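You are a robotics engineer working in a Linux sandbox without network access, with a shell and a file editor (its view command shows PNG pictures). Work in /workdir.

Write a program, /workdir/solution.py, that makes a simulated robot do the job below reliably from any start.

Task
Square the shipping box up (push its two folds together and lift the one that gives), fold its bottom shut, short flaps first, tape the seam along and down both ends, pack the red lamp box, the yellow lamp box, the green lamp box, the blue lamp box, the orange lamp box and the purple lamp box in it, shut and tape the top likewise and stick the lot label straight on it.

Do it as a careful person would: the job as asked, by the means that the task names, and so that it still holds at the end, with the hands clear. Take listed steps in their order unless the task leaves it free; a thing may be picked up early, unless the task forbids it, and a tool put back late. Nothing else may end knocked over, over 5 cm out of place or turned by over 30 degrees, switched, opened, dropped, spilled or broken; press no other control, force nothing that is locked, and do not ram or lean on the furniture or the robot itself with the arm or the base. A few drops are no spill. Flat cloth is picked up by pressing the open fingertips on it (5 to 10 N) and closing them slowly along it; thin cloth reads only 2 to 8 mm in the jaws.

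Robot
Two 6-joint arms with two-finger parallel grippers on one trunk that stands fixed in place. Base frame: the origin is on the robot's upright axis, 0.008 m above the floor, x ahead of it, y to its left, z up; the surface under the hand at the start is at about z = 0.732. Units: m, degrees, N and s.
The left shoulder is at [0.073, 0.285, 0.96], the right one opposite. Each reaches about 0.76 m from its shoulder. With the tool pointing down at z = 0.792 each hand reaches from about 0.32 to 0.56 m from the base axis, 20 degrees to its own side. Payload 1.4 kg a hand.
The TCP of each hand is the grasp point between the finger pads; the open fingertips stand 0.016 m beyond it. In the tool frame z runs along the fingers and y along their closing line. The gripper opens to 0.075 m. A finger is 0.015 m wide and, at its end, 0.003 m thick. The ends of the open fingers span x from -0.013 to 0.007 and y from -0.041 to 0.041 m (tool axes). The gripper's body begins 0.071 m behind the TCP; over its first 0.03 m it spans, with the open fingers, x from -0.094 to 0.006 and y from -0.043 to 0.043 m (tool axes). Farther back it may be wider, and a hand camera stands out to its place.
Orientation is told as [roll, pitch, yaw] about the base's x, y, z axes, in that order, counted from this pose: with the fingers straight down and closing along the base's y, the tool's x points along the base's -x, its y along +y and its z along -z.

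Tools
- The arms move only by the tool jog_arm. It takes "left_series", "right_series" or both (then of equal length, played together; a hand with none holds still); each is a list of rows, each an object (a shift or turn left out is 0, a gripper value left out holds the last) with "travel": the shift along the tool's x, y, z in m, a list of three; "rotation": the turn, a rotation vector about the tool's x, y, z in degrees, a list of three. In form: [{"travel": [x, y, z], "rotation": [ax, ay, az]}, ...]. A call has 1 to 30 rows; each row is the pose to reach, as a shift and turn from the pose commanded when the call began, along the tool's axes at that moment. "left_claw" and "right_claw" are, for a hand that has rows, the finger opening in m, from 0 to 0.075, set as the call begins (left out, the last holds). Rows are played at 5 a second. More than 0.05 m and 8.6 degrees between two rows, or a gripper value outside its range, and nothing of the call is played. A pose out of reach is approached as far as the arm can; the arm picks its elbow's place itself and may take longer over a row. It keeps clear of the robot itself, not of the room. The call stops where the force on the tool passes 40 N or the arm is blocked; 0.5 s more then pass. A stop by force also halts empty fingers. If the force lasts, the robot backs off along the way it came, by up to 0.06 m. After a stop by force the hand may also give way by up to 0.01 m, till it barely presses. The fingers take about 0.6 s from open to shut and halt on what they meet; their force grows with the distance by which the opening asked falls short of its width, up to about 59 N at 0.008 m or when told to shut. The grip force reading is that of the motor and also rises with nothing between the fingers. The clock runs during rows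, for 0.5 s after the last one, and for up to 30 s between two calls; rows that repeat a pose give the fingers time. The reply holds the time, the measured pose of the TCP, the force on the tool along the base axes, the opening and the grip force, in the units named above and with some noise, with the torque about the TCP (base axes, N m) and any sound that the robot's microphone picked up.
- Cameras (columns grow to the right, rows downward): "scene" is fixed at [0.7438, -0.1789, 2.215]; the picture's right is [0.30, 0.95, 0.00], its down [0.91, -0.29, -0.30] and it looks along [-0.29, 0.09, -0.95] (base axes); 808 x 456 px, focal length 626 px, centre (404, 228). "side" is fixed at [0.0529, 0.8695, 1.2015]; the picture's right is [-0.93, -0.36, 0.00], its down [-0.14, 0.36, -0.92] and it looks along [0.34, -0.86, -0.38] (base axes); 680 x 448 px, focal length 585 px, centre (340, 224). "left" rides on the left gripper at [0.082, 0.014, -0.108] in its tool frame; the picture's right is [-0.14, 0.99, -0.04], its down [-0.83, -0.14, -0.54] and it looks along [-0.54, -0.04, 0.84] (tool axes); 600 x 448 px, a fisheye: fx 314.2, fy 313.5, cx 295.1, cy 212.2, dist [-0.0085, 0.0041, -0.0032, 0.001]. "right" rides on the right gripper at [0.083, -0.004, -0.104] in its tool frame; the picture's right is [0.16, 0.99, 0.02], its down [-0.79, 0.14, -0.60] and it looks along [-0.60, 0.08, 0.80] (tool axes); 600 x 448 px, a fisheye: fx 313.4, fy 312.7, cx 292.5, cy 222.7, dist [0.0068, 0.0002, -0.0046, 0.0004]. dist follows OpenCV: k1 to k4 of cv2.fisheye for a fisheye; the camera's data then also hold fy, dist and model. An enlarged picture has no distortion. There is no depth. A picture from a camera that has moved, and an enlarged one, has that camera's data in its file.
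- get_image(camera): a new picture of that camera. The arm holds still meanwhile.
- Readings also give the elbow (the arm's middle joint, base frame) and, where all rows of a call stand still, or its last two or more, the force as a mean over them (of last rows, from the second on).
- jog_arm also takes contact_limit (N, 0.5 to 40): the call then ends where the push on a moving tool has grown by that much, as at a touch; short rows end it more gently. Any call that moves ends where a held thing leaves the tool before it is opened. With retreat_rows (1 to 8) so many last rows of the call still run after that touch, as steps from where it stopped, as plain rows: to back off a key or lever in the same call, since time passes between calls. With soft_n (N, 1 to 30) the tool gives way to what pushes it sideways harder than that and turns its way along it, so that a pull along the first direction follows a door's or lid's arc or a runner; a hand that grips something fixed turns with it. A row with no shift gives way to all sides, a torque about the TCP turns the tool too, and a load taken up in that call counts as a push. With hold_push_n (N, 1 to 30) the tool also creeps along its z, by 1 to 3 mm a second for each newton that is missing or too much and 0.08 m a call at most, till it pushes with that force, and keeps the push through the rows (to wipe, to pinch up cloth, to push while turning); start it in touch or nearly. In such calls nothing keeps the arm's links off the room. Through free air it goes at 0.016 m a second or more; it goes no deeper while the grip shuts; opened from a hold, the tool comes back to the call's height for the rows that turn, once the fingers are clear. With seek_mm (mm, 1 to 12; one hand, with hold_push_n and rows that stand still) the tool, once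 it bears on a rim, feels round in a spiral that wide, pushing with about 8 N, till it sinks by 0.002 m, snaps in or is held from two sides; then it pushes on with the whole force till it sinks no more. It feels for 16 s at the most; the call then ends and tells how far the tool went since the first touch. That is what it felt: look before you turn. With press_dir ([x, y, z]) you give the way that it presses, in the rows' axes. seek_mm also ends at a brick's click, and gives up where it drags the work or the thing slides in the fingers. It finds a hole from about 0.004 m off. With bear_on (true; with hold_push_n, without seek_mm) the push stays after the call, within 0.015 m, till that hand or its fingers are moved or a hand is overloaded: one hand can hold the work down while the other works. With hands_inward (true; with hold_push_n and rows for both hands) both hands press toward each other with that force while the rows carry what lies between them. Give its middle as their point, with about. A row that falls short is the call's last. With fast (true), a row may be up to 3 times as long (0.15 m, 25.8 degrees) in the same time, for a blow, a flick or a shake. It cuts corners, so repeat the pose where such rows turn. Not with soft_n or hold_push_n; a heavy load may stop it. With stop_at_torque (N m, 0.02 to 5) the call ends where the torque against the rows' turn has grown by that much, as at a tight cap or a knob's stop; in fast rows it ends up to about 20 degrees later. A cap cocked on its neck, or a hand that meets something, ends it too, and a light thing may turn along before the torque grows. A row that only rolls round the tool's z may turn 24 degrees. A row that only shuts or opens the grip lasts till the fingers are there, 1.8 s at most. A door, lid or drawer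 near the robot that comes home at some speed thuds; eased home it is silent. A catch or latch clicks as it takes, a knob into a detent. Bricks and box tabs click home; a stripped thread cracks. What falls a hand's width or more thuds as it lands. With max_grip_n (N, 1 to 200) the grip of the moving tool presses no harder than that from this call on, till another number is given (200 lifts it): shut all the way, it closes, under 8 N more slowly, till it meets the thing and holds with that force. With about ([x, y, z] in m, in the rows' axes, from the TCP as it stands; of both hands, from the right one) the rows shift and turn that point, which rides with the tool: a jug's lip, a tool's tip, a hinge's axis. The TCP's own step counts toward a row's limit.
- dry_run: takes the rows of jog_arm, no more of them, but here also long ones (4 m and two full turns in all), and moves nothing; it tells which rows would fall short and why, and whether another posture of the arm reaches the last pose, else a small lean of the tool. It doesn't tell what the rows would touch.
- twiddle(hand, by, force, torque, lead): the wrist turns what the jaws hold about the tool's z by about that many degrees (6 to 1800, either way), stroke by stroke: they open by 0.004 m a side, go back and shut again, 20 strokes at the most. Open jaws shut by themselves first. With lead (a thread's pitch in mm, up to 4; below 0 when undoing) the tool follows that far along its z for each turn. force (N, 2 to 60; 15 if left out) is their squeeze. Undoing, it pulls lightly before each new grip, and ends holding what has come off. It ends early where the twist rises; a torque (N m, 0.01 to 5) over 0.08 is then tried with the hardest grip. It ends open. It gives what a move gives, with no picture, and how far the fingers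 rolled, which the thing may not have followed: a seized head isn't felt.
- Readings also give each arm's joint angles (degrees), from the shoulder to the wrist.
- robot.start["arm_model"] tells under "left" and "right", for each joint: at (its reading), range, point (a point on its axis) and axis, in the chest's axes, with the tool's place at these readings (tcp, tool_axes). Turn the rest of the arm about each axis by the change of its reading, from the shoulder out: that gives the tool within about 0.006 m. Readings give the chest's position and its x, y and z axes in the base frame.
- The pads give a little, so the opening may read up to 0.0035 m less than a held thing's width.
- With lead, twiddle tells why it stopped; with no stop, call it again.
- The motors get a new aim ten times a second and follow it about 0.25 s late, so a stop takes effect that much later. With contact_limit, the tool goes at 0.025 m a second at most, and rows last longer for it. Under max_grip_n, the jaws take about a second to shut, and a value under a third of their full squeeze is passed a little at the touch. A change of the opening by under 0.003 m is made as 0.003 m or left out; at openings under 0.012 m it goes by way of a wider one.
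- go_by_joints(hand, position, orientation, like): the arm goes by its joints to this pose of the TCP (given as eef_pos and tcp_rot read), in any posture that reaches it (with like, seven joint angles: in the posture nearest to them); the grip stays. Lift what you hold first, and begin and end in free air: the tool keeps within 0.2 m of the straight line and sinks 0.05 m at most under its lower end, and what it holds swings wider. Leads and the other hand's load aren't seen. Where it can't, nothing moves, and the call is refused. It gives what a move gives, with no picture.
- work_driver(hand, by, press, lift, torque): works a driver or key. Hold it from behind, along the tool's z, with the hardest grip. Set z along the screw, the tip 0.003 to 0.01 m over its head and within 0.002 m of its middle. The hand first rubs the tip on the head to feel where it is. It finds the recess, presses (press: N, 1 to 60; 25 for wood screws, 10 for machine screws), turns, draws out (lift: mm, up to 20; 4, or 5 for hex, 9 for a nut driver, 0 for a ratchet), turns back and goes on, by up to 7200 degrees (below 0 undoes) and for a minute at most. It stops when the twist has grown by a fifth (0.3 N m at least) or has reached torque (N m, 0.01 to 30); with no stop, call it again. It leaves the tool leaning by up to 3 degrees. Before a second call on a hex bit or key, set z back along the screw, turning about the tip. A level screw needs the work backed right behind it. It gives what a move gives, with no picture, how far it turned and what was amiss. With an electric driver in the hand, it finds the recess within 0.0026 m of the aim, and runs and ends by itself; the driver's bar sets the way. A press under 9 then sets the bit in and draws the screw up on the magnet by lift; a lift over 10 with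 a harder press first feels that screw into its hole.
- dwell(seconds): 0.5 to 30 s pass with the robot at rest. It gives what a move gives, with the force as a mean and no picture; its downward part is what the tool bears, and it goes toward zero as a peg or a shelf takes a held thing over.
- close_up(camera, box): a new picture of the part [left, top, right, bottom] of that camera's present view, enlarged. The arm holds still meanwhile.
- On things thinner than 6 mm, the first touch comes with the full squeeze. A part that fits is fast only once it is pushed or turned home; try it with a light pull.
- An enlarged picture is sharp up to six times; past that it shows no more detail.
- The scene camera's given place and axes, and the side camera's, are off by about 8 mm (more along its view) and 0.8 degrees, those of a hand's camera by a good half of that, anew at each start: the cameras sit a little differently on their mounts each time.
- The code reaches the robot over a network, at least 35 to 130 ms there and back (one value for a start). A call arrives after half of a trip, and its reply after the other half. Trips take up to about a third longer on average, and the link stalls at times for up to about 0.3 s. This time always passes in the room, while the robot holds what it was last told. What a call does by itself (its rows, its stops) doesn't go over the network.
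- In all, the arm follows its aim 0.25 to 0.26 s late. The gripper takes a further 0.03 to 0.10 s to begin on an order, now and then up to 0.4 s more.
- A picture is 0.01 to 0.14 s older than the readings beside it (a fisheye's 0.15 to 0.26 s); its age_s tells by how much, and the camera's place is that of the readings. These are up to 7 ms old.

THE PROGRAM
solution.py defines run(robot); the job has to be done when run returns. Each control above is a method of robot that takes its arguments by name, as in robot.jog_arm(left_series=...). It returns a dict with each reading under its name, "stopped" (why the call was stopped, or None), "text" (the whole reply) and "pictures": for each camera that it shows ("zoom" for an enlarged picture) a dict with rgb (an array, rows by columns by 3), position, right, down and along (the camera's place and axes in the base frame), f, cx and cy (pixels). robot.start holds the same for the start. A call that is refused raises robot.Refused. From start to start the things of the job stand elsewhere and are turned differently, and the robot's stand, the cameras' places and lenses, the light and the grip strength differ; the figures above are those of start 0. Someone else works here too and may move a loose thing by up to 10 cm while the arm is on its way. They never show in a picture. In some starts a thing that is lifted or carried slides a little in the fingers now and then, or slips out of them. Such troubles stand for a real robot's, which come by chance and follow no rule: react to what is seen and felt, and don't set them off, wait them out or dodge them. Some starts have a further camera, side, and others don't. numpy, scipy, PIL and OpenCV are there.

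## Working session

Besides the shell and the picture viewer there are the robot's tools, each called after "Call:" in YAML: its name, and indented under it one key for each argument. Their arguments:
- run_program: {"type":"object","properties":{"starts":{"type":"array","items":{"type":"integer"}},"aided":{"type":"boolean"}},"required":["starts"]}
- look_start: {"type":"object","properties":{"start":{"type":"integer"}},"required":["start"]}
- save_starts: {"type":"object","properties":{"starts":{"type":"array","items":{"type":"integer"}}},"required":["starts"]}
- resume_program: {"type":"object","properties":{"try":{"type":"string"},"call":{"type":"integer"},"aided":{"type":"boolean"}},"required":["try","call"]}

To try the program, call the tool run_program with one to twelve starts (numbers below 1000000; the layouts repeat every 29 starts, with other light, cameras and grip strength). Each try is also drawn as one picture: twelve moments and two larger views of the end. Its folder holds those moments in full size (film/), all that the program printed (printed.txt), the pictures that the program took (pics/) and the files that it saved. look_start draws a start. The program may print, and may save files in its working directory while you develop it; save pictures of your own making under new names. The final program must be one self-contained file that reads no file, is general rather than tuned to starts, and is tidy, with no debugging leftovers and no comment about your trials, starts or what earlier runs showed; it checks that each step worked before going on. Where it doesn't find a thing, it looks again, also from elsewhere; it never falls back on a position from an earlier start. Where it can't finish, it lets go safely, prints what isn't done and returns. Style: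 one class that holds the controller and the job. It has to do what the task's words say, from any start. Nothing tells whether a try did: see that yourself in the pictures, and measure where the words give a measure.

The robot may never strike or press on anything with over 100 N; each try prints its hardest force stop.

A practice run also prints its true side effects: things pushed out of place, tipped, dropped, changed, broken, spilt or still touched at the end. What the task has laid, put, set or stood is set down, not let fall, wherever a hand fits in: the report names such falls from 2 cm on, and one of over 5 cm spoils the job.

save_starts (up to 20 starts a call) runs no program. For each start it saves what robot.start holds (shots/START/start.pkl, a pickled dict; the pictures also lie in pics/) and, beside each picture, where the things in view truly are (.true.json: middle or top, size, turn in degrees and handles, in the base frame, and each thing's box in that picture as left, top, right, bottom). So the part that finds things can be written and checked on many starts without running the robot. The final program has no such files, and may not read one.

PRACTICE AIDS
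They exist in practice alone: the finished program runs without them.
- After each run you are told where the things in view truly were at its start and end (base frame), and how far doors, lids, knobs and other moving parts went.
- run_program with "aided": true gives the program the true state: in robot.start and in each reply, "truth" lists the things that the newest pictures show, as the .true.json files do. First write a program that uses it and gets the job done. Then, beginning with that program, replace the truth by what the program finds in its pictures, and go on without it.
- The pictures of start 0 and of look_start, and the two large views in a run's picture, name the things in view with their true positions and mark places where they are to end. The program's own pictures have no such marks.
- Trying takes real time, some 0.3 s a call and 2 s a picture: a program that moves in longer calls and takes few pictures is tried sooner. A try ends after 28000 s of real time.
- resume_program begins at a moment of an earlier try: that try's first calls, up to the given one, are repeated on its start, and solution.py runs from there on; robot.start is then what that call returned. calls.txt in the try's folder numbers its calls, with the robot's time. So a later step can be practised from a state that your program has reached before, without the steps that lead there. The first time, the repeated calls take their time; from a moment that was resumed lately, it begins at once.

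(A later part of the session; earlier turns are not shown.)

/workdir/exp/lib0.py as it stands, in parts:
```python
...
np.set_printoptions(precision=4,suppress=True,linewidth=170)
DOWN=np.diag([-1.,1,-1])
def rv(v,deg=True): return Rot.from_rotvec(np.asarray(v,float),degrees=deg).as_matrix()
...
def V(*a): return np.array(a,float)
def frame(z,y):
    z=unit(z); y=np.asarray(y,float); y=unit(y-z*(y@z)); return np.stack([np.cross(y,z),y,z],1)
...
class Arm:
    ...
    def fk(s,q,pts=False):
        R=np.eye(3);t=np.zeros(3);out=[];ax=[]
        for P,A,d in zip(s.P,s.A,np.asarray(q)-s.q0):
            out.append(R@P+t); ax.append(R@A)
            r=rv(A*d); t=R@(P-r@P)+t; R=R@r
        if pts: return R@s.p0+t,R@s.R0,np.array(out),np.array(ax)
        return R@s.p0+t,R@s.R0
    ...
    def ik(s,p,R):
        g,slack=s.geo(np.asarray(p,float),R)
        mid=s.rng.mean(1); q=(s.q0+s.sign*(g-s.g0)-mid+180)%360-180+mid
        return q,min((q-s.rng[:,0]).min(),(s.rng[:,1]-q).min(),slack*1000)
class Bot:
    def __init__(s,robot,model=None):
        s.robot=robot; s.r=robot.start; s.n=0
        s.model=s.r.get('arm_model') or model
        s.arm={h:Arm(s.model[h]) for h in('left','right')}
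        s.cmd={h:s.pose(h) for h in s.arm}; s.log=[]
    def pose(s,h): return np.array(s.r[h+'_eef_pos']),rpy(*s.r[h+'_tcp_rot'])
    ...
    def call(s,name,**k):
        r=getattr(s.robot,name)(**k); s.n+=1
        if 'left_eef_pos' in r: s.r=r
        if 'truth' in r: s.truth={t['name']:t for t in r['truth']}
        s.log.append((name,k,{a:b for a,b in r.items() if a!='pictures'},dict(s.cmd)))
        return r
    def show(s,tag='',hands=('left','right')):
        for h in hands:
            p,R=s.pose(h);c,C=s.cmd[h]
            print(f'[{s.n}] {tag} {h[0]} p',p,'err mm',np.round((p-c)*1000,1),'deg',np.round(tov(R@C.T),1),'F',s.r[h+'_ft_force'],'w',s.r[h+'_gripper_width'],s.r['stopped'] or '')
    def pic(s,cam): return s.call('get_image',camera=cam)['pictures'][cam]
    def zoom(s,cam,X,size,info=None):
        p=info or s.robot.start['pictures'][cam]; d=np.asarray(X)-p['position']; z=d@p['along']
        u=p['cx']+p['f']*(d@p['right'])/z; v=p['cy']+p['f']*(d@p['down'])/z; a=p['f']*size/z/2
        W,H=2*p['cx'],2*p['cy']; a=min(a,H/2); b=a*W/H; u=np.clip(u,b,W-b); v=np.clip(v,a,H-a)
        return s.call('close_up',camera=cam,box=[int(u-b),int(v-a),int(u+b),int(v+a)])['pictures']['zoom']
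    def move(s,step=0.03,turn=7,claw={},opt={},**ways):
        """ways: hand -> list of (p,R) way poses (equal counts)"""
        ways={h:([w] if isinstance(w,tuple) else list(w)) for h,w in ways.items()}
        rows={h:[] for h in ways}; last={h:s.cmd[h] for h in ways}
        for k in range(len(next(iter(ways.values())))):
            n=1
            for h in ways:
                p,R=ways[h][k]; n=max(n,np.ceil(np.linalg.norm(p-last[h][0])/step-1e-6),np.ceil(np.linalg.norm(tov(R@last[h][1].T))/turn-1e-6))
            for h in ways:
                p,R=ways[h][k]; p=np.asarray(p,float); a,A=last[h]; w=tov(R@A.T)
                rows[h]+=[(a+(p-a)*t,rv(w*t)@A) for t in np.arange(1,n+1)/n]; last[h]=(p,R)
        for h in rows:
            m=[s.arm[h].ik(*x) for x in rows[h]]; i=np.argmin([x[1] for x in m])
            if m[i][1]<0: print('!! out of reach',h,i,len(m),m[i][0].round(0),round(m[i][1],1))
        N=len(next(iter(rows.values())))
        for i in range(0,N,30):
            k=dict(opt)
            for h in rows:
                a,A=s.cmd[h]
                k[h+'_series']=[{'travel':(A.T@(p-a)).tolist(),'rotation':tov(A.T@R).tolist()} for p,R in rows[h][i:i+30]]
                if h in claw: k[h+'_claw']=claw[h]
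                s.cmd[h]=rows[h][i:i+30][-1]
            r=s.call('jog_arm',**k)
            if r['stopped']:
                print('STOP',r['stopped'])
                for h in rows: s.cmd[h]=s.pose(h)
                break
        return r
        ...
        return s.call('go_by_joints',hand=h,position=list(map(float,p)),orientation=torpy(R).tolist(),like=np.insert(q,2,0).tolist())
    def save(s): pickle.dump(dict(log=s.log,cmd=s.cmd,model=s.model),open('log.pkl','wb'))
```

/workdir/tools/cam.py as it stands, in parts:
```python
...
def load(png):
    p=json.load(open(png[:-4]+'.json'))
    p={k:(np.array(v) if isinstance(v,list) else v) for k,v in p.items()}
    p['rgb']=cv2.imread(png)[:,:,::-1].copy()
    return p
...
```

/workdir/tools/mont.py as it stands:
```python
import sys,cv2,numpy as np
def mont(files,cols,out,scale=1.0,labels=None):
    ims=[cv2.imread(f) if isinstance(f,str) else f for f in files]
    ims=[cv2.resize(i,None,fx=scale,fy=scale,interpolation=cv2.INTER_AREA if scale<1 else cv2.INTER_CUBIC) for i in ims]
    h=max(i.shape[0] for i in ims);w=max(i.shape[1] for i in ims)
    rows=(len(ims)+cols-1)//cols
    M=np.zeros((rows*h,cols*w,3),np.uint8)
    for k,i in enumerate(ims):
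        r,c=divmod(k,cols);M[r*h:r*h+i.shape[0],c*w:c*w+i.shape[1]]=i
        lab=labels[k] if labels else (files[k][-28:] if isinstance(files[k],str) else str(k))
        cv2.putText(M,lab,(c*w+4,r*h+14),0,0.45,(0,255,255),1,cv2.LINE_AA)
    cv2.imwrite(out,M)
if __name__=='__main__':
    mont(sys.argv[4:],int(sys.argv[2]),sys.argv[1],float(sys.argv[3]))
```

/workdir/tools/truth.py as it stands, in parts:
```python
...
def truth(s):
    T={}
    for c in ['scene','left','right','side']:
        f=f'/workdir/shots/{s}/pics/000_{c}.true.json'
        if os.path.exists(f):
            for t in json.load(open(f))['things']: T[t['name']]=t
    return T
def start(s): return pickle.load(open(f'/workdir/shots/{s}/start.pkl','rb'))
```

View /workdir/view/a.png

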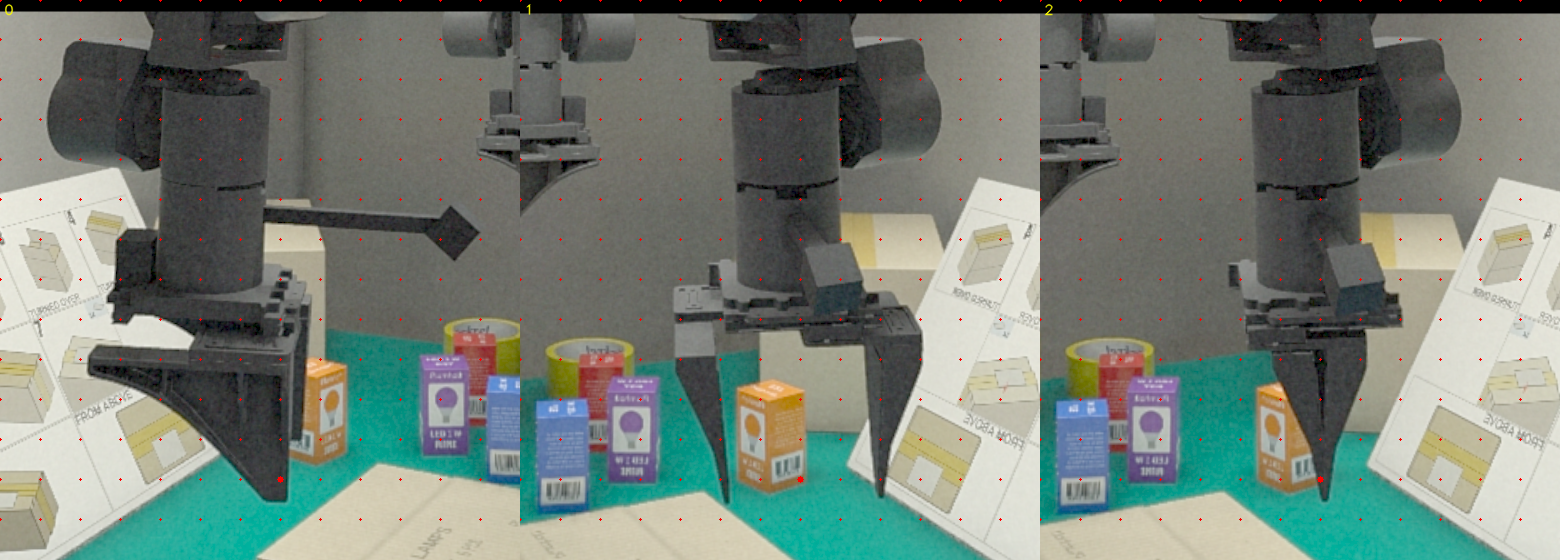

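```bash
cd /workdir && python3 - <<'E'
import re
s=open('exp/lib0.py').read()
s=s.replace("DOWN=np.diag","_f=open('out.txt','w') if __name__!='lib0' else None\ndef P(*a): print(*a,file=_f,flush=True)\nDOWN=np.diag",1)
s=s.replace("print(f'[","P(f'[").replace("print('!!","P('!!").replace("print('STOP","P('STOP")
s=s.replace("s.model=s.r.get('arm_model') or model","s.model=s.r.get('arm_model') or model; s.truth={t['name']:t for t in s.r.get('truth',[])}; s.cams=dict(s.r['pictures'])")
s=s.replace("p=info or s.robot.start['pictures'][cam]; d=","if cam not in s.cams: s.cams[cam]=s.pic(cam)\n        p=s.cams[cam]; d=")
s+='''    def tr(s,*keys):
        o=[]
        for n,t in s.truth.items():
            if n=='shipping box' or any(k in n for k in keys): o.append(f"{n}: {t.get('centre')} yaw {t.get('yaw')} tilt {t.get('tilt')} {t.get('handles','')}")
            elif 'now' in t: o.append(n[13:].replace(' flap','')+f" {t['now']}")
        P('   truth:','; '.join(o))
'''
open('exp/lib0.py','w').write(s)
E
cat > tools/last.sh <<'E'
#!/bin/bash
# usage: last.sh cols scale [pattern]
cd /workdir; d=$(ls -d runs/* | tail -1); echo $d; cat $d/out.txt 2>/dev/null | cut -c1-330
python3 tools/mont.py view/a.png ${1:-3} ${2:-0.8} $(ls $d/pics/*${3}*.png | grep -v /000_)
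E
chmod +x tools/last.sh
cat > exp/e2.py <<'E'
def run(robot):
    b=Bot(robot); Z=V(0,0,1)
    c=V(0.465,0.079,0.7335); yaw=-85; u=V(np.cos(np.radians(yaw)),np.sin(np.radians(yaw)),0); a=np.cross(Z,u)
    def ori(tilt,lean): return rv(a*tilt)@rv(u*lean)@frame(-Z,-u)
    def tip(p,R): return (p-0.011*R[:,2],R)
    RL,RR=ori(-15,0),ori(15,0)
    L=c-0.125*u; Rr=c+0.275*u
    b.move(left=tip(L+0.15*Z,RL),right=tip(Rr+0.15*Z,RR),claw={'left':0,'right':0})
    b.move(left=tip(L+0.02*Z,RL),right=tip(Rr+0.02*Z,RR)); b.show()
    for dz in [0.008,0.004,0,-0.004,-0.008]:
        b.move(left=tip(L+dz*Z,RL),right=tip(Rr+dz*Z,RR),step=0.004); b.show(dz)
    b.call('dwell',seconds=2); b.show('dwell')
    b.move(left=tip(L+0.002*Z,RL),right=tip(Rr+0.002*Z,RR),step=0.004); b.show()
    b.zoom('side',c+0.07*Z,0.35)
    L=c-0.113*u+0.002*Z
    b.move(left=tip(L,RL),right=tip(c+0.259*u+0.002*Z,RR),step=0.004); b.show('push'); b.zoom('side',c+0.07*Z,0.35); b.tr()
    H=c+0.11*u+0.002*Z; th0=0
    for th1 in [20,45,90,115]:
        wl=[];wr=[]
        for th in np.arange(th0+5,th1+1,5):
            t=np.radians(th); r=np.interp(th,[0,20,45],[0.149,0.143,0.125])
            wr.append(tip(H+r*(np.cos(t)*u+np.sin(t)*Z)+0.004*(np.sin(t)*u-np.cos(t)*Z),ori(np.interp(th,[0,45],[15,50]),0)))
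            wl.append(tip(L,ori(-np.interp(th,[0,70,115],[15,15,55]),0)))
        b.move(left=wl,right=wr,step=0.008); b.show(th1); th0=th1
        b.zoom('scene',c+0.07*Z,0.45); b.tr()
    b.move(right=(b.cmd['right'][0]+0.1*u,b.cmd['right'][1]),step=0.008); b.zoom('scene',c+0.07*Z,0.45); b.tr()
    b.move(right=(b.cmd['right'][0]+0.1*u+0.05*Z,b.cmd['right'][1]),step=0.008); b.zoom('scene',c+0.07*Z,0.45); b.tr()
    b.call('dwell',seconds=10); b.zoom('side',c+0.07*Z,0.35); b.tr()
    b.save()
E
cat exp/lib0.py exp/e2.py > solution.py
```

```text
(no output)
```

Call:
run_program:
  starts: [12]
  aided: true

```text
start 12: the program ran to its end; ended at 46 s after 26 calls; force stops 0; side effects: the hand isn't clear of small carton; picture: runs/006_start12/film.png
truly, at the start (base frame, m): shipping box middle [0.465, 0.079, 0.735], turned -85.0 degrees; red lamp box middle [0.315, -0.213, 0.776], turned 60.0 degrees; shipping box inside top [0.416, 0.074, 0.812], turned -85.0 degrees; yellow lamp box middle [0.327, -0.452, 0.776], turned -15.0 degrees; green lamp box middle [0.514, -0.405, 0.776], turned 123.0 degrees; blue lamp box middle [0.414, -0.378, 0.776], turned -27.0 degrees; orange lamp box middle [0.525, -0.317, 0.776], turned -42.0 degrees; purple lamp box middle [0.426, -0.268, 0.776], turned -40.0 degrees; lot label middle [0.468, 0.44, 0.809], turned -95.0 degrees; shipping box left bottom flap middle [0.373, 0.106, 0.742], turned to 0.0 degrees (shut 90.0, open 0.0); shipping box front bottom flap middle [0.372, 0.07, 0.735], turned to 0.0 degrees (shut 90.0, open 0.0); shipping box back bottom flap middle [0.385, -0.079, 0.744], turned to 0.0 degrees (shut 90.0, open 0.0); shipping box left wall middle [0.462, 0.114, 0.742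], turned to 2.0 degrees (shut 90.0, open 0.0); shipping box right bottom flap middle [0.393, -0.113, 0.738], turned to -0.0 degrees (shut 90.0, open 0.0); shipping box back wall middle [0.479, -0.07, 0.744], turned to 178.0 degrees (shut 90.0, open 0.0); packing tape roll middle [0.503, -0.576, 0.757], turned -43.0 degrees
truly, at the end (base frame, m): shipping box middle [0.444, 0.191, 0.735], turned -87.0 degrees; red lamp box middle [0.315, -0.213, 0.776], turned 60.0 degrees; shipping box inside top [0.395, 0.189, 0.812], turned -87.0 degrees; yellow lamp box middle [0.327, -0.452, 0.776], turned -15.0 degrees; green lamp box middle [0.514, -0.405, 0.776], turned 123.0 degrees; blue lamp box middle [0.414, -0.378, 0.776], turned -27.0 degrees; orange lamp box middle [0.525, -0.317, 0.776], turned -42.0 degrees; purple lamp box middle [0.426, -0.268, 0.776], turned -40.0 degrees; lot label middle [0.479, 0.468, 0.809], turned -79.0 degrees; shipping box left wall middle [0.442, 0.227, 0.742], turned to 2.0 degrees (shut 90.0, open 0.0); shipping box left top flap middle [0.532, 0.232, 0.742], turned to 0.4 degrees (shut 90.0, open 0.0); shipping box front top flap middle [0.538, 0.197, 0.735], turned to 0.0 degrees (shut 90.0, open 0.0); shipping box left bottom flap middle [0.352, 0.221, 0.742], turned to 0.2 degrees (shut 90.0, open 0.0); shipping box front bottom flap middle [0.35, 0.186, 0.735], turned to 0.0 degrees (shut 90.0, open 0.0); shipping box back wall middle [0.453, 0.042, 0.744], turned to 178.0 degrees (shut 90.0, open 0.0); blue tape gun middle [0.518, 0.344, 0.763], turned 7.0 degrees
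truly, parts that move: shipping box left bottom flap turns from 90 (shut) to 0 (open) degrees: 0 at the start, 0 to 0.4 on the way, 0.2 at the end; shipping box front bottom flap turns from 90 (shut) to 0 (open) degrees: 0 at the start, 0 to 0 on the way, 0 at the end; shipping box back bottom flap turns from 90 (shut) to 0 (open) degrees: 0 at the start, 0 to 0 on the way, 0 at the end; shipping box left wall turns from 90 (shut) to 0 (open) degrees: 2 at the start, 2 to 2 on the way, 2 at the end; shipping box right bottom flap turns from 90 (shut) to 0 (open) degrees: -0 at the start, -0 to -0 on the way, 0 at the end; shipping box back wall turns from 90 (shut) to 0 (open) degrees: 178 at the start, 178 to 178 on the way, 178 at the end; shipping box left top flap turns from 90 (shut) to 0 (open) degrees: 0 at the start, 0 to 0.8 on the way, 0.4 at the end; shipping box back top flap turns from 90 (shut) to 0 (open) degrees: 0 at the start, 0 to 0 on the way, 0 at the end
```

```bash
/workdir/tools/last.sh 3 0.8
```

```text
runs/006_start12
[2]  l p [0.4539 0.2048 0.7919] err mm [ 0.  -1.6 27.8] deg [-0.4 -0.1  0.2] F [-0.1, 2.1, 12.0] w 0.0 
[2]  r p [ 0.4898 -0.1983  0.7674] err mm [ 0.6 -0.5  3.3] deg [-0.1 -0.1  0.2] F [-5.3, -1.0, 2.1] w 0.0 
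[3] 0.008 l p [0.4537 0.2039 0.7909] err mm [-0.2 -2.5 38.8] deg [-1.5  0.2  0.5] F [-5.5, 4.4, 14.7] w 0.0 
[3] 0.008 r p [ 0.4906 -0.1982  0.7563] err mm [ 1.4 -0.4  4.2] deg [-0.1 -0.2  0.2] F [0.1, -0.3, -0.3] w 0.0 
[4] 0.004 l p [0.4537 0.2043 0.7902] err mm [-0.2 -2.1 42.1] deg [-1.9  0.4  0.7] F [-4.8, 4.1, 17.3] w 0.0 
[4] 0.004 r p [ 0.4897 -0.1985  0.7515] err mm [ 0.5 -0.7  3.4] deg [-0.1 -0.   0.2] F [-2.1, 0.6, 1.0] w 0.0 
[5] 0 l p [0.4537 0.2042 0.7899] err mm [-0.2 -2.2 45.8] deg [-1.9  0.4  0.8] F [-3.4, 3.5, 19.6] w 0.0 
[5] 0 r p [ 0.4897 -0.1984  0.7496] err mm [ 0.5 -0.6  5.5] deg [-0.1 -0.   0.2] F [0.6, -1.0, 4.6] w 0.0 
[6] -0.004 l p [0.4537 0.2047 0.7895] err mm [-0.2 -1.7 49.4] deg [-2.6  0.6  0.9] F [-3.2, 3.7, 20.1] w 0.0 
[6] -0.004 r p [ 0.4897 -0.1982  0.7495] err mm [ 0.5 -0.4  9.4] deg [-0.1 -0.   0.2] F [0.0, -0.3, 3.0] w 0.0 
[7] -0.008 l p [0.4539 0.2046 0.7891] err mm [ 0.  -1.8 53. ] deg [-2.5  0.8  1. ] F [-5.6, 4.7, 22.2] w 0.0 
[7] -0.008 r p [ 0.4898 -0.1994  0.7489] err mm [ 0.6 -1.6 12.8] deg [-0.1  0.1  0.1] F [-4.2, 0.0, 5.5] w 0.0 
[8] dwell l p [0.4539 0.2044 0.7892] err mm [ 0.  -2.  53.1] deg [-2.6  0.8  1. ] F [-4.5, 3.1, 21.6] w 0.0 
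[8] dwell r p [ 0.4897 -0.1985  0.7491] err mm [ 0.5 -0.7 13. ] deg [-0.1 -0.   0.2] F [-1.7, -1.2, 6.3] w 0.0 
[9]  l p [0.4539 0.2044 0.79  ] err mm [ 0.  -2.  43.9] deg [-2.6  0.8  1. ] F [-2.4, 4.0, 18.1] w 0.0 
[9]  r p [ 0.4897 -0.1984  0.7499] err mm [ 0.5 -0.6  3.8] deg [-0.1  0.1  0.2] F [-0.8, -0.3, 3.5] w 0.0 
[11] push l p [0.4588 0.1939 0.7906] err mm [ 3.9 -0.5 44.5] deg [-2.5 -0.   0.9] F [-2.3, 2.6, 15.6] w 0.0 
[11] push r p [ 0.4894 -0.1959  0.7505] err mm [  1.6 -14.    4.4] deg [-1.7  0.1 -0.5] F [6.1, -3.0, 1.1] w 0.0 
   truth: shipping box: [0.465, 0.079, 0.735] yaw -85.0 tilt 0 ; left wall 2.0; back wall 178.0; right bottom -0.0; left top 0.0; left bottom 0.3; back bottom 0.0
[13] 20 l p [0.4597 0.1944 0.7913] err mm [ 4.8 -0.  45.2] deg [-2.5 -0.2  1. ] F [-2.3, 5.7, 19.3] w 0.0 
[13] 20 r p [ 0.4884 -0.1845  0.779 ] err mm [  1.5 -13.1 -11.1] deg [-3.1 -0.5 -0. ] F [-5.2, -2.4, -1.2] w 0.0 
   truth: shipping box: [0.466, 0.08, 0.742] yaw -84.0 tilt 3 ; left wall 2.0; back wall 178.0; right bottom -0.0; right top -0.0; left top 0.0; left bottom 0.3
[15] 45 l p [0.4611 0.1959 0.7933] err mm [ 6.2  1.5 47.2] deg [-2.5 -0.7  1.2] F [-1.5, 6.6, 21.4] w 0.0 
[15] 45 r p [ 0.5036 -0.1772  0.8013] err mm [ 20.3 -47.4 -26.8] deg [-10.3  -5.3  -1.5] F [4.6, -9.8, -1.2] w 0.0 
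   truth: shipping box: [0.471, 0.084, 0.748] yaw -82.0 tilt 7 ; right wall 2.0; left wall 2.0; back wall 178.0; right bottom -0.0; left top 0.0; right top -0.0
[17] 90 l p [0.4626 0.2016 0.7692] err mm [ 8.   4.1 24.5] deg [-2.  -0.2  1.6] F [-0.3, 6.3, 10.2] w 0.0 
[17] 90 r p [ 0.4986 -0.0983  0.8406] err mm [ 22.9 -55.3 -27. ] deg [-12.1  -4.2  -3.8] F [1.2, -12.1, 0.2] w 0.0 
   truth: shipping box: [0.444, 0.153, 0.76] yaw -77.0 tilt 13 ; left wall 2.0; left top 0.7; front top -0.4; right wall 2.0; left bottom 0.1; right bottom 0.0; back wall 178.0
[19] 115 l p [0.4761 0.206  0.7724] err mm [21.7  5.5 30.6] deg [-2.3 -5.3  0.8] F [2.2, 1.9, 7.9] w 0.0 
[19] 115 r p [ 0.4763 -0.0534  0.8251] err mm [  5.3 -63.4 -32.4] deg [-14.4   1.5  -4.3] F [-9.9, -18.0, 2.4] w 0.0 
   truth: shipping box: [0.445, 0.203, 0.755] yaw -83.0 tilt 10 ; left wall 2.0; front top -0.4; left top 0.8; right wall 2.0; back wall 178.0; right bottom 0.0; right top -0.0
   truth: shipping box: [0.444, 0.191, 0.735] yaw -87.0 tilt 0 ; left wall 2.0; left top 0.4; front top 0.0; left bottom 0.2; front bottom 0.0; right wall 2.0; back wall 178.0
   truth: shipping box: [0.444, 0.191, 0.735] yaw -87.0 tilt 0 ; left wall 2.0; left top 0.4; front top 0.0; left bottom 0.2; front bottom 0.0; back wall 178.0
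   truth: shipping box: [0.444, 0.191, 0.735] yaw -87.0 tilt 0 ; left wall 2.0; left top 0.4; front top 0.0; left bottom 0.2; front bottom 0.0; back wall 178.0
```

View /workdir/view/a.png

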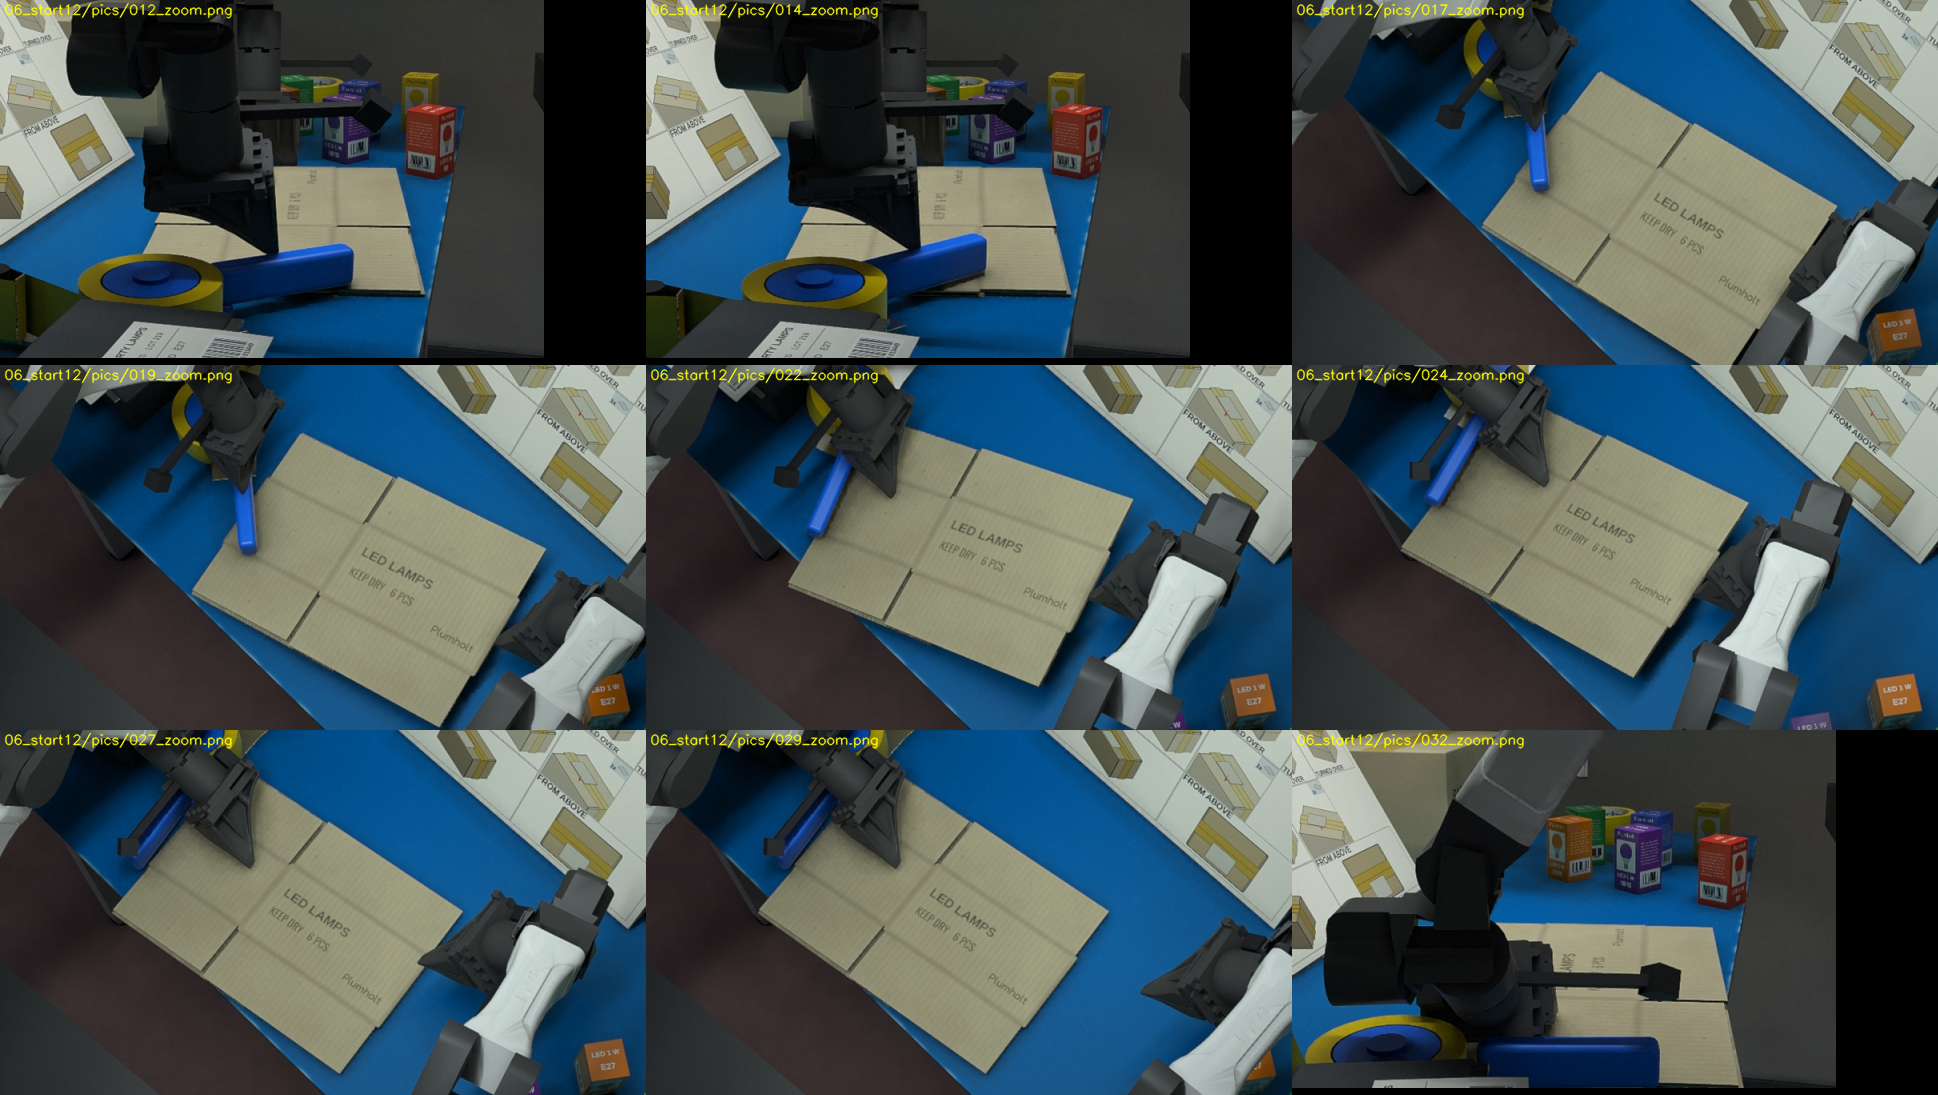

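```bash
cd /workdir && cat > exp/e2.py <<'E'
def run(robot):
    b=Bot(robot); Z=V(0,0,1)
    t=b.truth['shipping box inside']; yaw=t['yaw']; u=V(np.cos(np.radians(yaw)),np.sin(np.radians(yaw)),0); a=np.cross(Z,u)
    c=V(*t['top'])+0.049*a; c[2]=b.truth['red lamp box']['foot_top_z'][0]; P(c,yaw)
    def ori(tilt,lean): return rv(a*tilt)@rv(u*lean)@frame(-Z,-u)
    def tip(p,R): return (p-0.016*R[:,2],R)
    RL,RR=ori(-15,0),ori(15,0)
    L=c-0.125*u; Rr=c+0.275*u
    b.move(left=tip(L+0.15*Z,RL),right=tip(Rr+0.15*Z,RR),claw={'left':0,'right':0})
    b.move(left=tip(L-0.002*Z,RL),right=tip(Rr-0.002*Z,RR),step=0.015); b.show()
    for d in [0.03,0.06,0.09,0.12]:
        b.move(left=tip(L+d*u-0.003*Z,RL),right=tip(Rr-d*u+0.003*Z,RR),step=0.005); b.show(d); b.zoom('side',c+0.07*Z+0.07*u,0.35); b.tr()
    for dz in [0.02,0.05,0.08]:
        b.move(right=tip(Rr-d*u+dz*Z,RR),step=0.005); b.show(dz); b.zoom('side',c+0.07*Z+0.07*u,0.35); b.tr()
    b.save()
E
cat exp/lib0.py exp/e2.py > solution.py
```

```text
(no output)
```

Call:
run_program:
  starts: [28]
  aided: true

```text
start 28: the program ran to its end; ended at 19 s after 16 calls; force stops 0; side effects: small carton back is still touched; small carton left is still touched; picture: runs/007_start28/film.png
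truly, at the start (base frame, m): red lamp box middle [0.352, -0.347, 0.774], turned -15.0 degrees; shipping box inside top [0.429, 0.048, 0.809], turned -80.0 degrees; yellow lamp box middle [0.314, -0.181, 0.774], turned -121.0 degrees; green lamp box middle [0.488, -0.255, 0.774], turned -57.0 degrees; blue lamp box middle [0.396, -0.416, 0.774], turned -96.0 degrees; orange lamp box middle [0.487, -0.495, 0.774], turned 102.0 degrees; purple lamp box middle [0.335, -0.487, 0.774], turned 58.0 degrees; lot label middle [0.405, 0.457, 0.805], turned -112.0 degrees; shipping box left bottom flap middle [0.383, 0.076, 0.738], turned to 0.0 degrees (shut 90.0, open 0.0); shipping box front bottom flap middle [0.385, 0.04, 0.732], turned to 0.0 degrees (shut 90.0, open 0.0); shipping box back bottom flap middle [0.411, -0.107, 0.741], turned to 0.0 degrees (shut 90.0, open 0.0); shipping box right bottom flap middle [0.421, -0.141, 0.735], turned to -0.0 degrees (shut 90.0, open 0.0); shipping box left wall middle [0.472, 0.091, 0.738], turned to 2.0 degrees (shut 90.0, open 0.0); shipping box back wall middle [0.504, -0.091, 0.741], turned to 178.0 degrees (shut 90.0, open 0.0); blue tape gun middle [0.404, 0.244, 0.759], turned 6.0 degrees; shipping box left top flap middle [0.56, 0.107, 0.738], turned to 0.0 degrees (shut 90.0, open 0.0)
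truly, at the end (base frame, m): red lamp box middle [0.352, -0.347, 0.774], turned -15.0 degrees; shipping box inside top [0.427, 0.062, 0.829], turned -80.0 degrees; yellow lamp box middle [0.314, -0.181, 0.774], turned -121.0 degrees; green lamp box middle [0.479, -0.261, 0.774], turned -61.0 degrees; blue lamp box middle [0.396, -0.416, 0.774], turned -96.0 degrees; orange lamp box middle [0.487, -0.495, 0.774], turned 102.0 degrees; purple lamp box middle [0.335, -0.487, 0.774], turned 58.0 degrees; lot label middle [0.405, 0.457, 0.805], turned -112.0 degrees; shipping box left wall middle [0.473, 0.091, 0.753], turned to 2.0 degrees (shut 90.0, open 0.0); shipping box right wall middle [0.51, -0.123, 0.792], turned to 2.0 degrees (shut 90.0, open 0.0); blue tape gun middle [0.404, 0.244, 0.759], turned 6.0 degrees; shipping box right bottom flap middle [0.421, -0.138, 0.792], turned to -0.0 degrees (shut 90.0, open 0.0); shipping box back wall middle [0.503, -0.087, 0.791], turned to 178.0 degrees (shut 90.0, open 0.0); shipping box left top flap middle [0.561, 0.106, 0.753], turned to 0.0 degrees (shut 90.0, open 0.0); shipping box left bottom flap middle [0.384, 0.076, 0.753], turned to 0.0 degrees (shut 90.0, open 0.0); shipping box back bottom flap middle [0.411, -0.103, 0.791], turned to 0.0 degrees (shut 90.0, open 0.0)
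truly, parts that move: shipping box left bottom flap turns from 90 (shut) to 0 (open) degrees: 0 at the start, 0 to 0 on the way, 0 at the end; shipping box front bottom flap turns from 90 (shut) to 0 (open) degrees: 0 at the start, 0 to 0 on the way, 0 at the end; shipping box back bottom flap turns from 90 (shut) to 0 (open) degrees: 0 at the start, 0 to 0 on the way, 0 at the end; shipping box right bottom flap turns from 90 (shut) to 0 (open) degrees: -0 at the start, -0 to -0 on the way, -0 at the end; shipping box left wall turns from 90 (shut) to 0 (open) degrees: 2 at the start, 2 to 2 on the way, 2 at the end; shipping box back wall turns from 90 (shut) to 0 (open) degrees: 178 at the start, 178 to 178 on the way, 178 at the end; shipping box left top flap turns from 90 (shut) to 0 (open) degrees: 0 at the start, 0 to 0 on the way, 0 at the end; shipping box front top flap turns from 90 (shut) to 0 (open) degrees: 0 at the start, 0 to 0 on the way, 0 at the end
```

```bash
/workdir/tools/last.sh 4 0.65
```

```text
runs/007_start28
[0.4773 0.0565 0.73  ] -80.0
!! out of reach right 9 10 [ 5. 71. 14. 96. 75. -5.] -12.4
!! out of reach right 0 11 [ 5. 73. 14. 95. 75. -5.] -8.1
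[2]  l p [0.4573 0.181  0.7529] err mm [ 2.5 -2.7  9.4] deg [-0.2 -0.5  0.2] F [-1.8, -0.1, 2.4] w 0.0 
[2]  r p [ 0.506  -0.2253  0.7586] err mm [-19.7  -6.9  15.1] deg [-1.3 -0.8 -1. ] F [0.4, 0.8, 0.6] w 0.0 
[3] 0.03 l p [0.4581 0.1655 0.7446] err mm [-1.9 11.4  2.1] deg [1.5 0.9 0.3] F [-3.3, 3.5, 1.3] w 0.0 
[3] 0.03 r p [ 0.5015 -0.206   0.7565] err mm [-19.  -17.2   8. ] deg [-2.1 -0.3 -1.2] F [3.8, -1.2, -1.8] w 0.0 
   truth: left wall 2.0; right bottom -0.0; back wall 178.0; left top 0.0; left bottom 0.0; back bottom 0.0; right top -0.0
[5] 0.06 l p [0.4589 0.1626 0.7452] err mm [-6.3 38.   2.7] deg [6.4 1.9 0.5] F [-4.6, 8.4, 3.7] w 0.0 
[5] 0.06 r p [ 0.501  -0.2024  0.7558] err mm [-14.3 -43.1   7.3] deg [-6.7 -1.1 -1.9] F [3.0, -6.0, 2.2] w 0.0 
   truth: left wall 2.0; right bottom -0.0; back wall 178.0; left top 0.0; left bottom 0.0; back bottom 0.0; right top -0.0
[7] 0.09 l p [0.4595 0.16   0.7457] err mm [-11.   64.9   3.2] deg [11.4  3.3  0.6] F [-3.3, 12.6, 7.8] w 0.0 
[7] 0.09 r p [ 0.5012 -0.1987  0.7556] err mm [ -8.9 -68.9   7.1] deg [-11.4  -2.   -2.4] F [4.1, -11.4, 2.5] w 0.0 
   truth: left wall 2.0; right bottom -0.0; back wall 178.0; left top 0.0; left bottom 0.0; back bottom 0.0; right top -0.0
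[9] 0.12 l p [0.46   0.1571 0.7462] err mm [-15.7  91.6   3.7] deg [16.8  4.8  0.3] F [-5.3, 17.3, 7.8] w 0.0 
[9] 0.12 r p [ 0.5011 -0.1954  0.755 ] err mm [ -3.8 -95.2   6.5] deg [-16.2  -2.4  -2.9] F [0.2, -16.2, 1.5] w 0.0 
   truth: left wall 2.0; right bottom -0.0; back wall 178.0; left top 0.0; left bottom 0.0; back bottom 0.0; right top -0.0
[11] 0.02 l p [0.4601 0.1572 0.7463] err mm [-15.6  91.7   3.8] deg [16.8  4.8  0.3] F [-3.7, 17.3, 7.6] w 0.0 
[11] 0.02 r p [ 0.5014 -0.1955  0.7598] err mm [ -3.5 -95.3  -5.7] deg [-16.4  -2.3  -2.9] F [1.8, -16.0, -0.7] w 0.0 
   truth: left wall 2.0; right bottom -0.0; back wall 178.0; left top 0.0; left bottom 0.0; back bottom 0.0; right top -0.0
[13] 0.05 l p [0.46   0.1573 0.7463] err mm [-15.7  91.8   3.8] deg [16.9  4.8  0.3] F [-3.5, 17.0, 6.5] w 0.0 
[13] 0.05 r p [ 0.5011 -0.1936  0.7921] err mm [ -3.8 -93.4  -3.4] deg [-16.5  -2.2  -2.6] F [-2.2, -14.4, 0.3] w 0.0 
   truth: left wall 2.0; right wall 2.0; right bottom -0.0; back wall 178.0; left top 0.0; left bottom 0.0; back bottom 0.0
[15] 0.08 l p [0.46   0.1573 0.7463] err mm [-15.7  91.8   3.8] deg [16.9  4.8  0.3] F [-3.4, 16.1, 5.3] w 0.0 
[15] 0.08 r p [ 0.4997 -0.188   0.828 ] err mm [ -5.2 -87.8   2.5] deg [-15.9  -2.4  -2.7] F [-0.6, -13.0, 2.3] w 0.0 
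   truth: left wall 2.0; right wall 2.0; right bottom -0.0; back wall 178.0; left top 0.0; left bottom 0.0; back bottom 0.0
```

View /workdir/view/a.png

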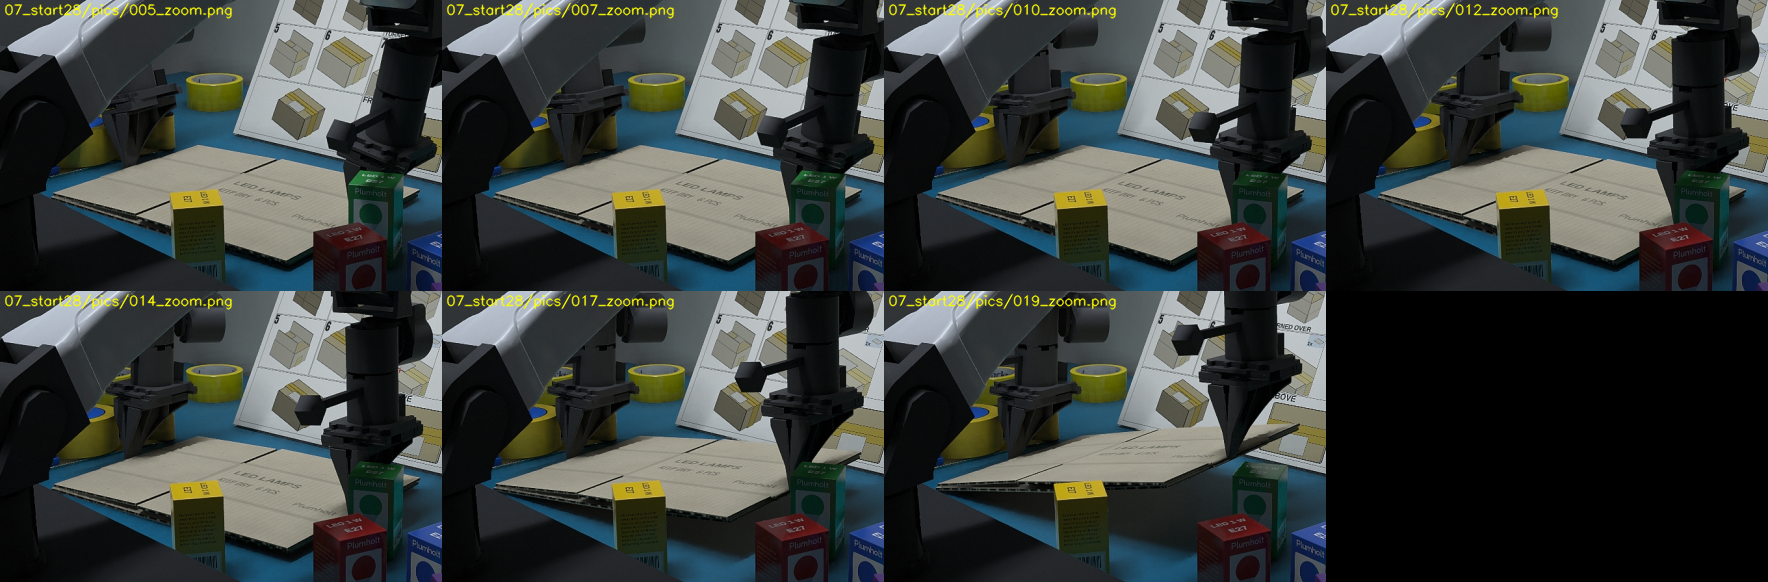

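```bash
cd /workdir && python3 - <<'E'
import sys; sys.path[:0]=['/workdir/tools','/workdir/exp']
from lib0 import *
for run in ['006_start12','007_start28']:
  D=pickle.load(open(f'runs/{run}/log.pkl','rb'))
  for h in ['left','right']:
    a=Arm(D['model'][h]); E=[];T=[]
    for n,k,r,cmd in D['log']:
        if n!='jog_arm': continue
        qc,m=a.ik(*cmd[h])
        if m<0: continue
        q=np.array(r[h+'_joint angles'])[[0,1,3,4,5,6]]
        p,R,Pt,A=a.fk(q,True); F=np.array(r[h+'_ft_force']);M=np.array(r[h+'_ft_torque'])
        T.append([A[i]@(np.cross(p-Pt[i],F)+M) for i in range(6)]); E.append(np.radians(q-qc))
    E=np.array(E);T=np.array(T); k=(E*T).sum(0)/(E*E).sum(0)
    print(run,h,k.round(1),np.abs(T).max(0).round(2),(T-k*E).std(0).round(2))
E
cat >> exp/lib0.py <<'E'
    def push(s,h,p,R,F,at=None):
        """command that leaves the tool at (p,R) while it exerts F (at the point at)"""
        a=s.arm[h]; q,m=a.ik(p,R)
        if m<0: P('!! push out of reach',h,q.round(0),m)
        p0,R0,Pt,A=a.fk(q,True); at=p if at is None else at
        tau=np.array([A[i]@np.cross(at-Pt[i],F) for i in range(6)])
        return a.fk(q+np.degrees(tau/KP))
KP=V(80,80,80,10,10,10)
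Z=V(0,0,1);X=V(1,0,0);Y=V(0,1,0)
def tip(p,R): return (p-0.016*R[:,2],R)
E
cat > tools/mk.py <<'E'
import sys,pickle,glob,numpy as np
src=open('/workdir/exp/lib0.py').read()
if len(sys.argv)>2:
    d=glob.glob(f'/workdir/runs/{sys.argv[2]}*')[0]; D=pickle.load(open(d+'/log.pkl','rb'))
    n0=D.get('n0',0); n=int(sys.argv[3]) if len(sys.argv)>3 else n0+len(D['log'])
    cmd=D['log'][n-n0-1][3]
    src+=f"\nMODEL={D['model']!r}\nCMD={ {h:(np.asarray(c[0]).tolist(),c[1].tolist()) for h,c in cmd.items()}!r}\n"
    src+=f"""_B=Bot
class Bot(_B):
    def __init__(s,robot):
        _B.__init__(s,robot,MODEL); s.n=s.n0={n}
        s.cmd={{h:(np.array(c[0]),np.array(c[1])) for h,c in CMD.items()}}
"""
    print(d,n)
open('/workdir/solution.py','w').write(src+open(f'/workdir/exp/{sys.argv[1]}.py').read())
E
python3 - <<'E'
s=open('/workdir/exp/lib0.py').read()
s=s.replace("s.cmd={h:s.pose(h) for h in s.arm}; s.log=[]","s.log=[]; s.n0=0\n        if 'left_eef_pos' in s.r: s.cmd={h:s.pose(h) for h in s.arm}")
s=s.replace("dict(log=s.log,","dict(n0=s.n0,log=s.log,")
open('/workdir/exp/lib0.py','w').write(s)
E
cat > exp/e3.py <<'E'
def run(robot):
    b=Bot(robot); P(robot.start.keys(),robot.start['pictures'].keys())
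    yaw=-80; u=V(np.cos(np.radians(yaw)),np.sin(np.radians(yaw)),0); a=np.cross(Z,u)
    def ori(tilt,lean): return rv(u*lean)@rv(a*tilt)@frame(-Z,-u)
    L=V(0.46,0.1573,0.730)
    for ph,tilt,f in [(14,10,10),(16,25,10),(16,25,15),(16,25,20)]:
        d=u*np.cos(np.radians(ph))+Z*np.sin(np.radians(ph))
        b.move(left=b.push('left',*tip(L,ori(-10,0)),f*d-2*Z),right=b.push('right',*tip(L+0.36*d,ori(tilt,10)),-f*d),step=0.008,turn=3); b.show(f); b.zoom('side',L+0.07*Z+0.18*u,0.35); b.tr()
        if b.truth['shipping box left wall']['now']>8: break
    b.save()
E
python3 tools/mk.py e3 007
```

```text
006_start12 left [91.9 75.  73.9 11.4 10.3  8. ] [2.55 8.08 3.58 1.99 0.59 0.13] [0.5  0.8  0.57 0.37 0.12 0.05]
006_start12 right [78.8 85.8 96.2 18.8  7.8  8.9] [5.54 2.1  3.65 3.04 1.65 0.75] [0.47 0.78 0.92 0.8  0.16 0.06]
007_start28 left [71.3 29.9 80.7 13.3 10.3  9.7] [6.29 1.73 2.16 2.82 2.55 0.9 ] [0.24 0.46 0.68 0.42 0.11 0.05]
007_start28 right [77.7  1.7  0.3 -1.8  9.2 13.7] [7.35 1.38 1.5  1.28 2.83 0.64] [0.42 0.76 0.91 0.75 0.18 0.07]
/workdir/runs/007_start28 16
```

Call:
resume_program:
  try: "007_start28"
  call: 16
  aided: true

```text
start 28: the program ran to its end; ended at 26 s after 9 calls; force stops 0; side effects: small carton right is still touched; small carton left is still touched; picture: runs/008_start28/film.png
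truly, at the start (base frame, m): red lamp box middle [0.352, -0.347, 0.774], turned -15.0 degrees; shipping box inside top [0.429, 0.048, 0.809], turned -80.0 degrees; yellow lamp box middle [0.314, -0.181, 0.774], turned -121.0 degrees; green lamp box middle [0.488, -0.255, 0.774], turned -57.0 degrees; blue lamp box middle [0.396, -0.416, 0.774], turned -96.0 degrees; orange lamp box middle [0.487, -0.495, 0.774], turned 102.0 degrees; purple lamp box middle [0.335, -0.487, 0.774], turned 58.0 degrees; lot label middle [0.405, 0.457, 0.805], turned -112.0 degrees; shipping box left bottom flap middle [0.383, 0.076, 0.738], turned to 0.0 degrees (shut 90.0, open 0.0); shipping box front bottom flap middle [0.385, 0.04, 0.732], turned to 0.0 degrees (shut 90.0, open 0.0); shipping box back bottom flap middle [0.411, -0.107, 0.741], turned to 0.0 degrees (shut 90.0, open 0.0); shipping box right bottom flap middle [0.421, -0.141, 0.735], turned to -0.0 degrees (shut 90.0, open 0.0); shipping box left wall middle [0.472, 0.091, 0.738], turned to 2.0 degrees (shut 90.0, open 0.0); shipping box back wall middle [0.504, -0.091, 0.741], turned to 178.0 degrees (shut 90.0, open 0.0); blue tape gun middle [0.404, 0.244, 0.759], turned 6.0 degrees; shipping box left top flap middle [0.56, 0.107, 0.738], turned to 0.0 degrees (shut 90.0, open 0.0)
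truly, at the end (base frame, m): shipping box middle [0.489, 0.036, 0.736], turned -86.0 degrees; red lamp box middle [0.352, -0.347, 0.774], turned -15.0 degrees; shipping box inside top [0.439, 0.03, 0.813], turned -86.0 degrees; yellow lamp box middle [0.314, -0.181, 0.774], turned -121.0 degrees; green lamp box middle [0.479, -0.261, 0.774], turned -61.0 degrees; blue lamp box middle [0.396, -0.416, 0.774], turned -96.0 degrees; orange lamp box middle [0.487, -0.495, 0.774], turned 102.0 degrees; purple lamp box middle [0.335, -0.487, 0.774], turned 58.0 degrees; lot label middle [0.405, 0.457, 0.805], turned -112.0 degrees; shipping box left wall middle [0.483, 0.11, 0.808], turned to 62.0 degrees (shut 90.0, open 0.0); shipping box right wall middle [0.499, -0.113, 0.798], turned to 62.0 degrees (shut 90.0, open 0.0); blue tape gun middle [0.404, 0.244, 0.759], turned 6.0 degrees; shipping box right bottom flap middle [0.41, -0.119, 0.798], turned to -0.0 degrees (shut 90.0, open 0.0); shipping box left bottom flap middle [0.394, 0.104, 0.808], turned to 0.0 degrees (shut 90.0, open 0.0); shipping box left top flap middle [0.573, 0.117, 0.808], turned to 0.0 degrees (shut 90.0, open 0.0); shipping box back wall middle [0.494, -0.039, 0.87], turned to 118.0 degrees (shut 90.0, open 0.0)
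truly, parts that move: shipping box left bottom flap turns from 90 (shut) to 0 (open) degrees: 0 at the start, 0 to 0 on the way, 0 at the end; shipping box front bottom flap turns from 90 (shut) to 0 (open) degrees: 0 at the start, 0 to 0 on the way, 0 at the end; shipping box back bottom flap turns from 90 (shut) to 0 (open) degrees: 0 at the start, 0 to 0 on the way, -0 at the end; shipping box right bottom flap turns from 90 (shut) to 0 (open) degrees: -0 at the start, -0 to -0 on the way, -0 at the end; shipping box left wall turns from 90 (shut) to 0 (open) degrees: 2 at the start, 2 to 62 on the way, 62 at the end; shipping box back wall turns from 90 (shut) to 0 (open) degrees: 178 at the start, 118 to 178 on the way, 118 at the end; shipping box left top flap turns from 90 (shut) to 0 (open) degrees: 0 at the start, 0 to 0 on the way, 0 at the end; shipping box front top flap turns from 90 (shut) to 0 (open) degrees: 0 at the start, 0 to 0 on the way, 0 at the end
```

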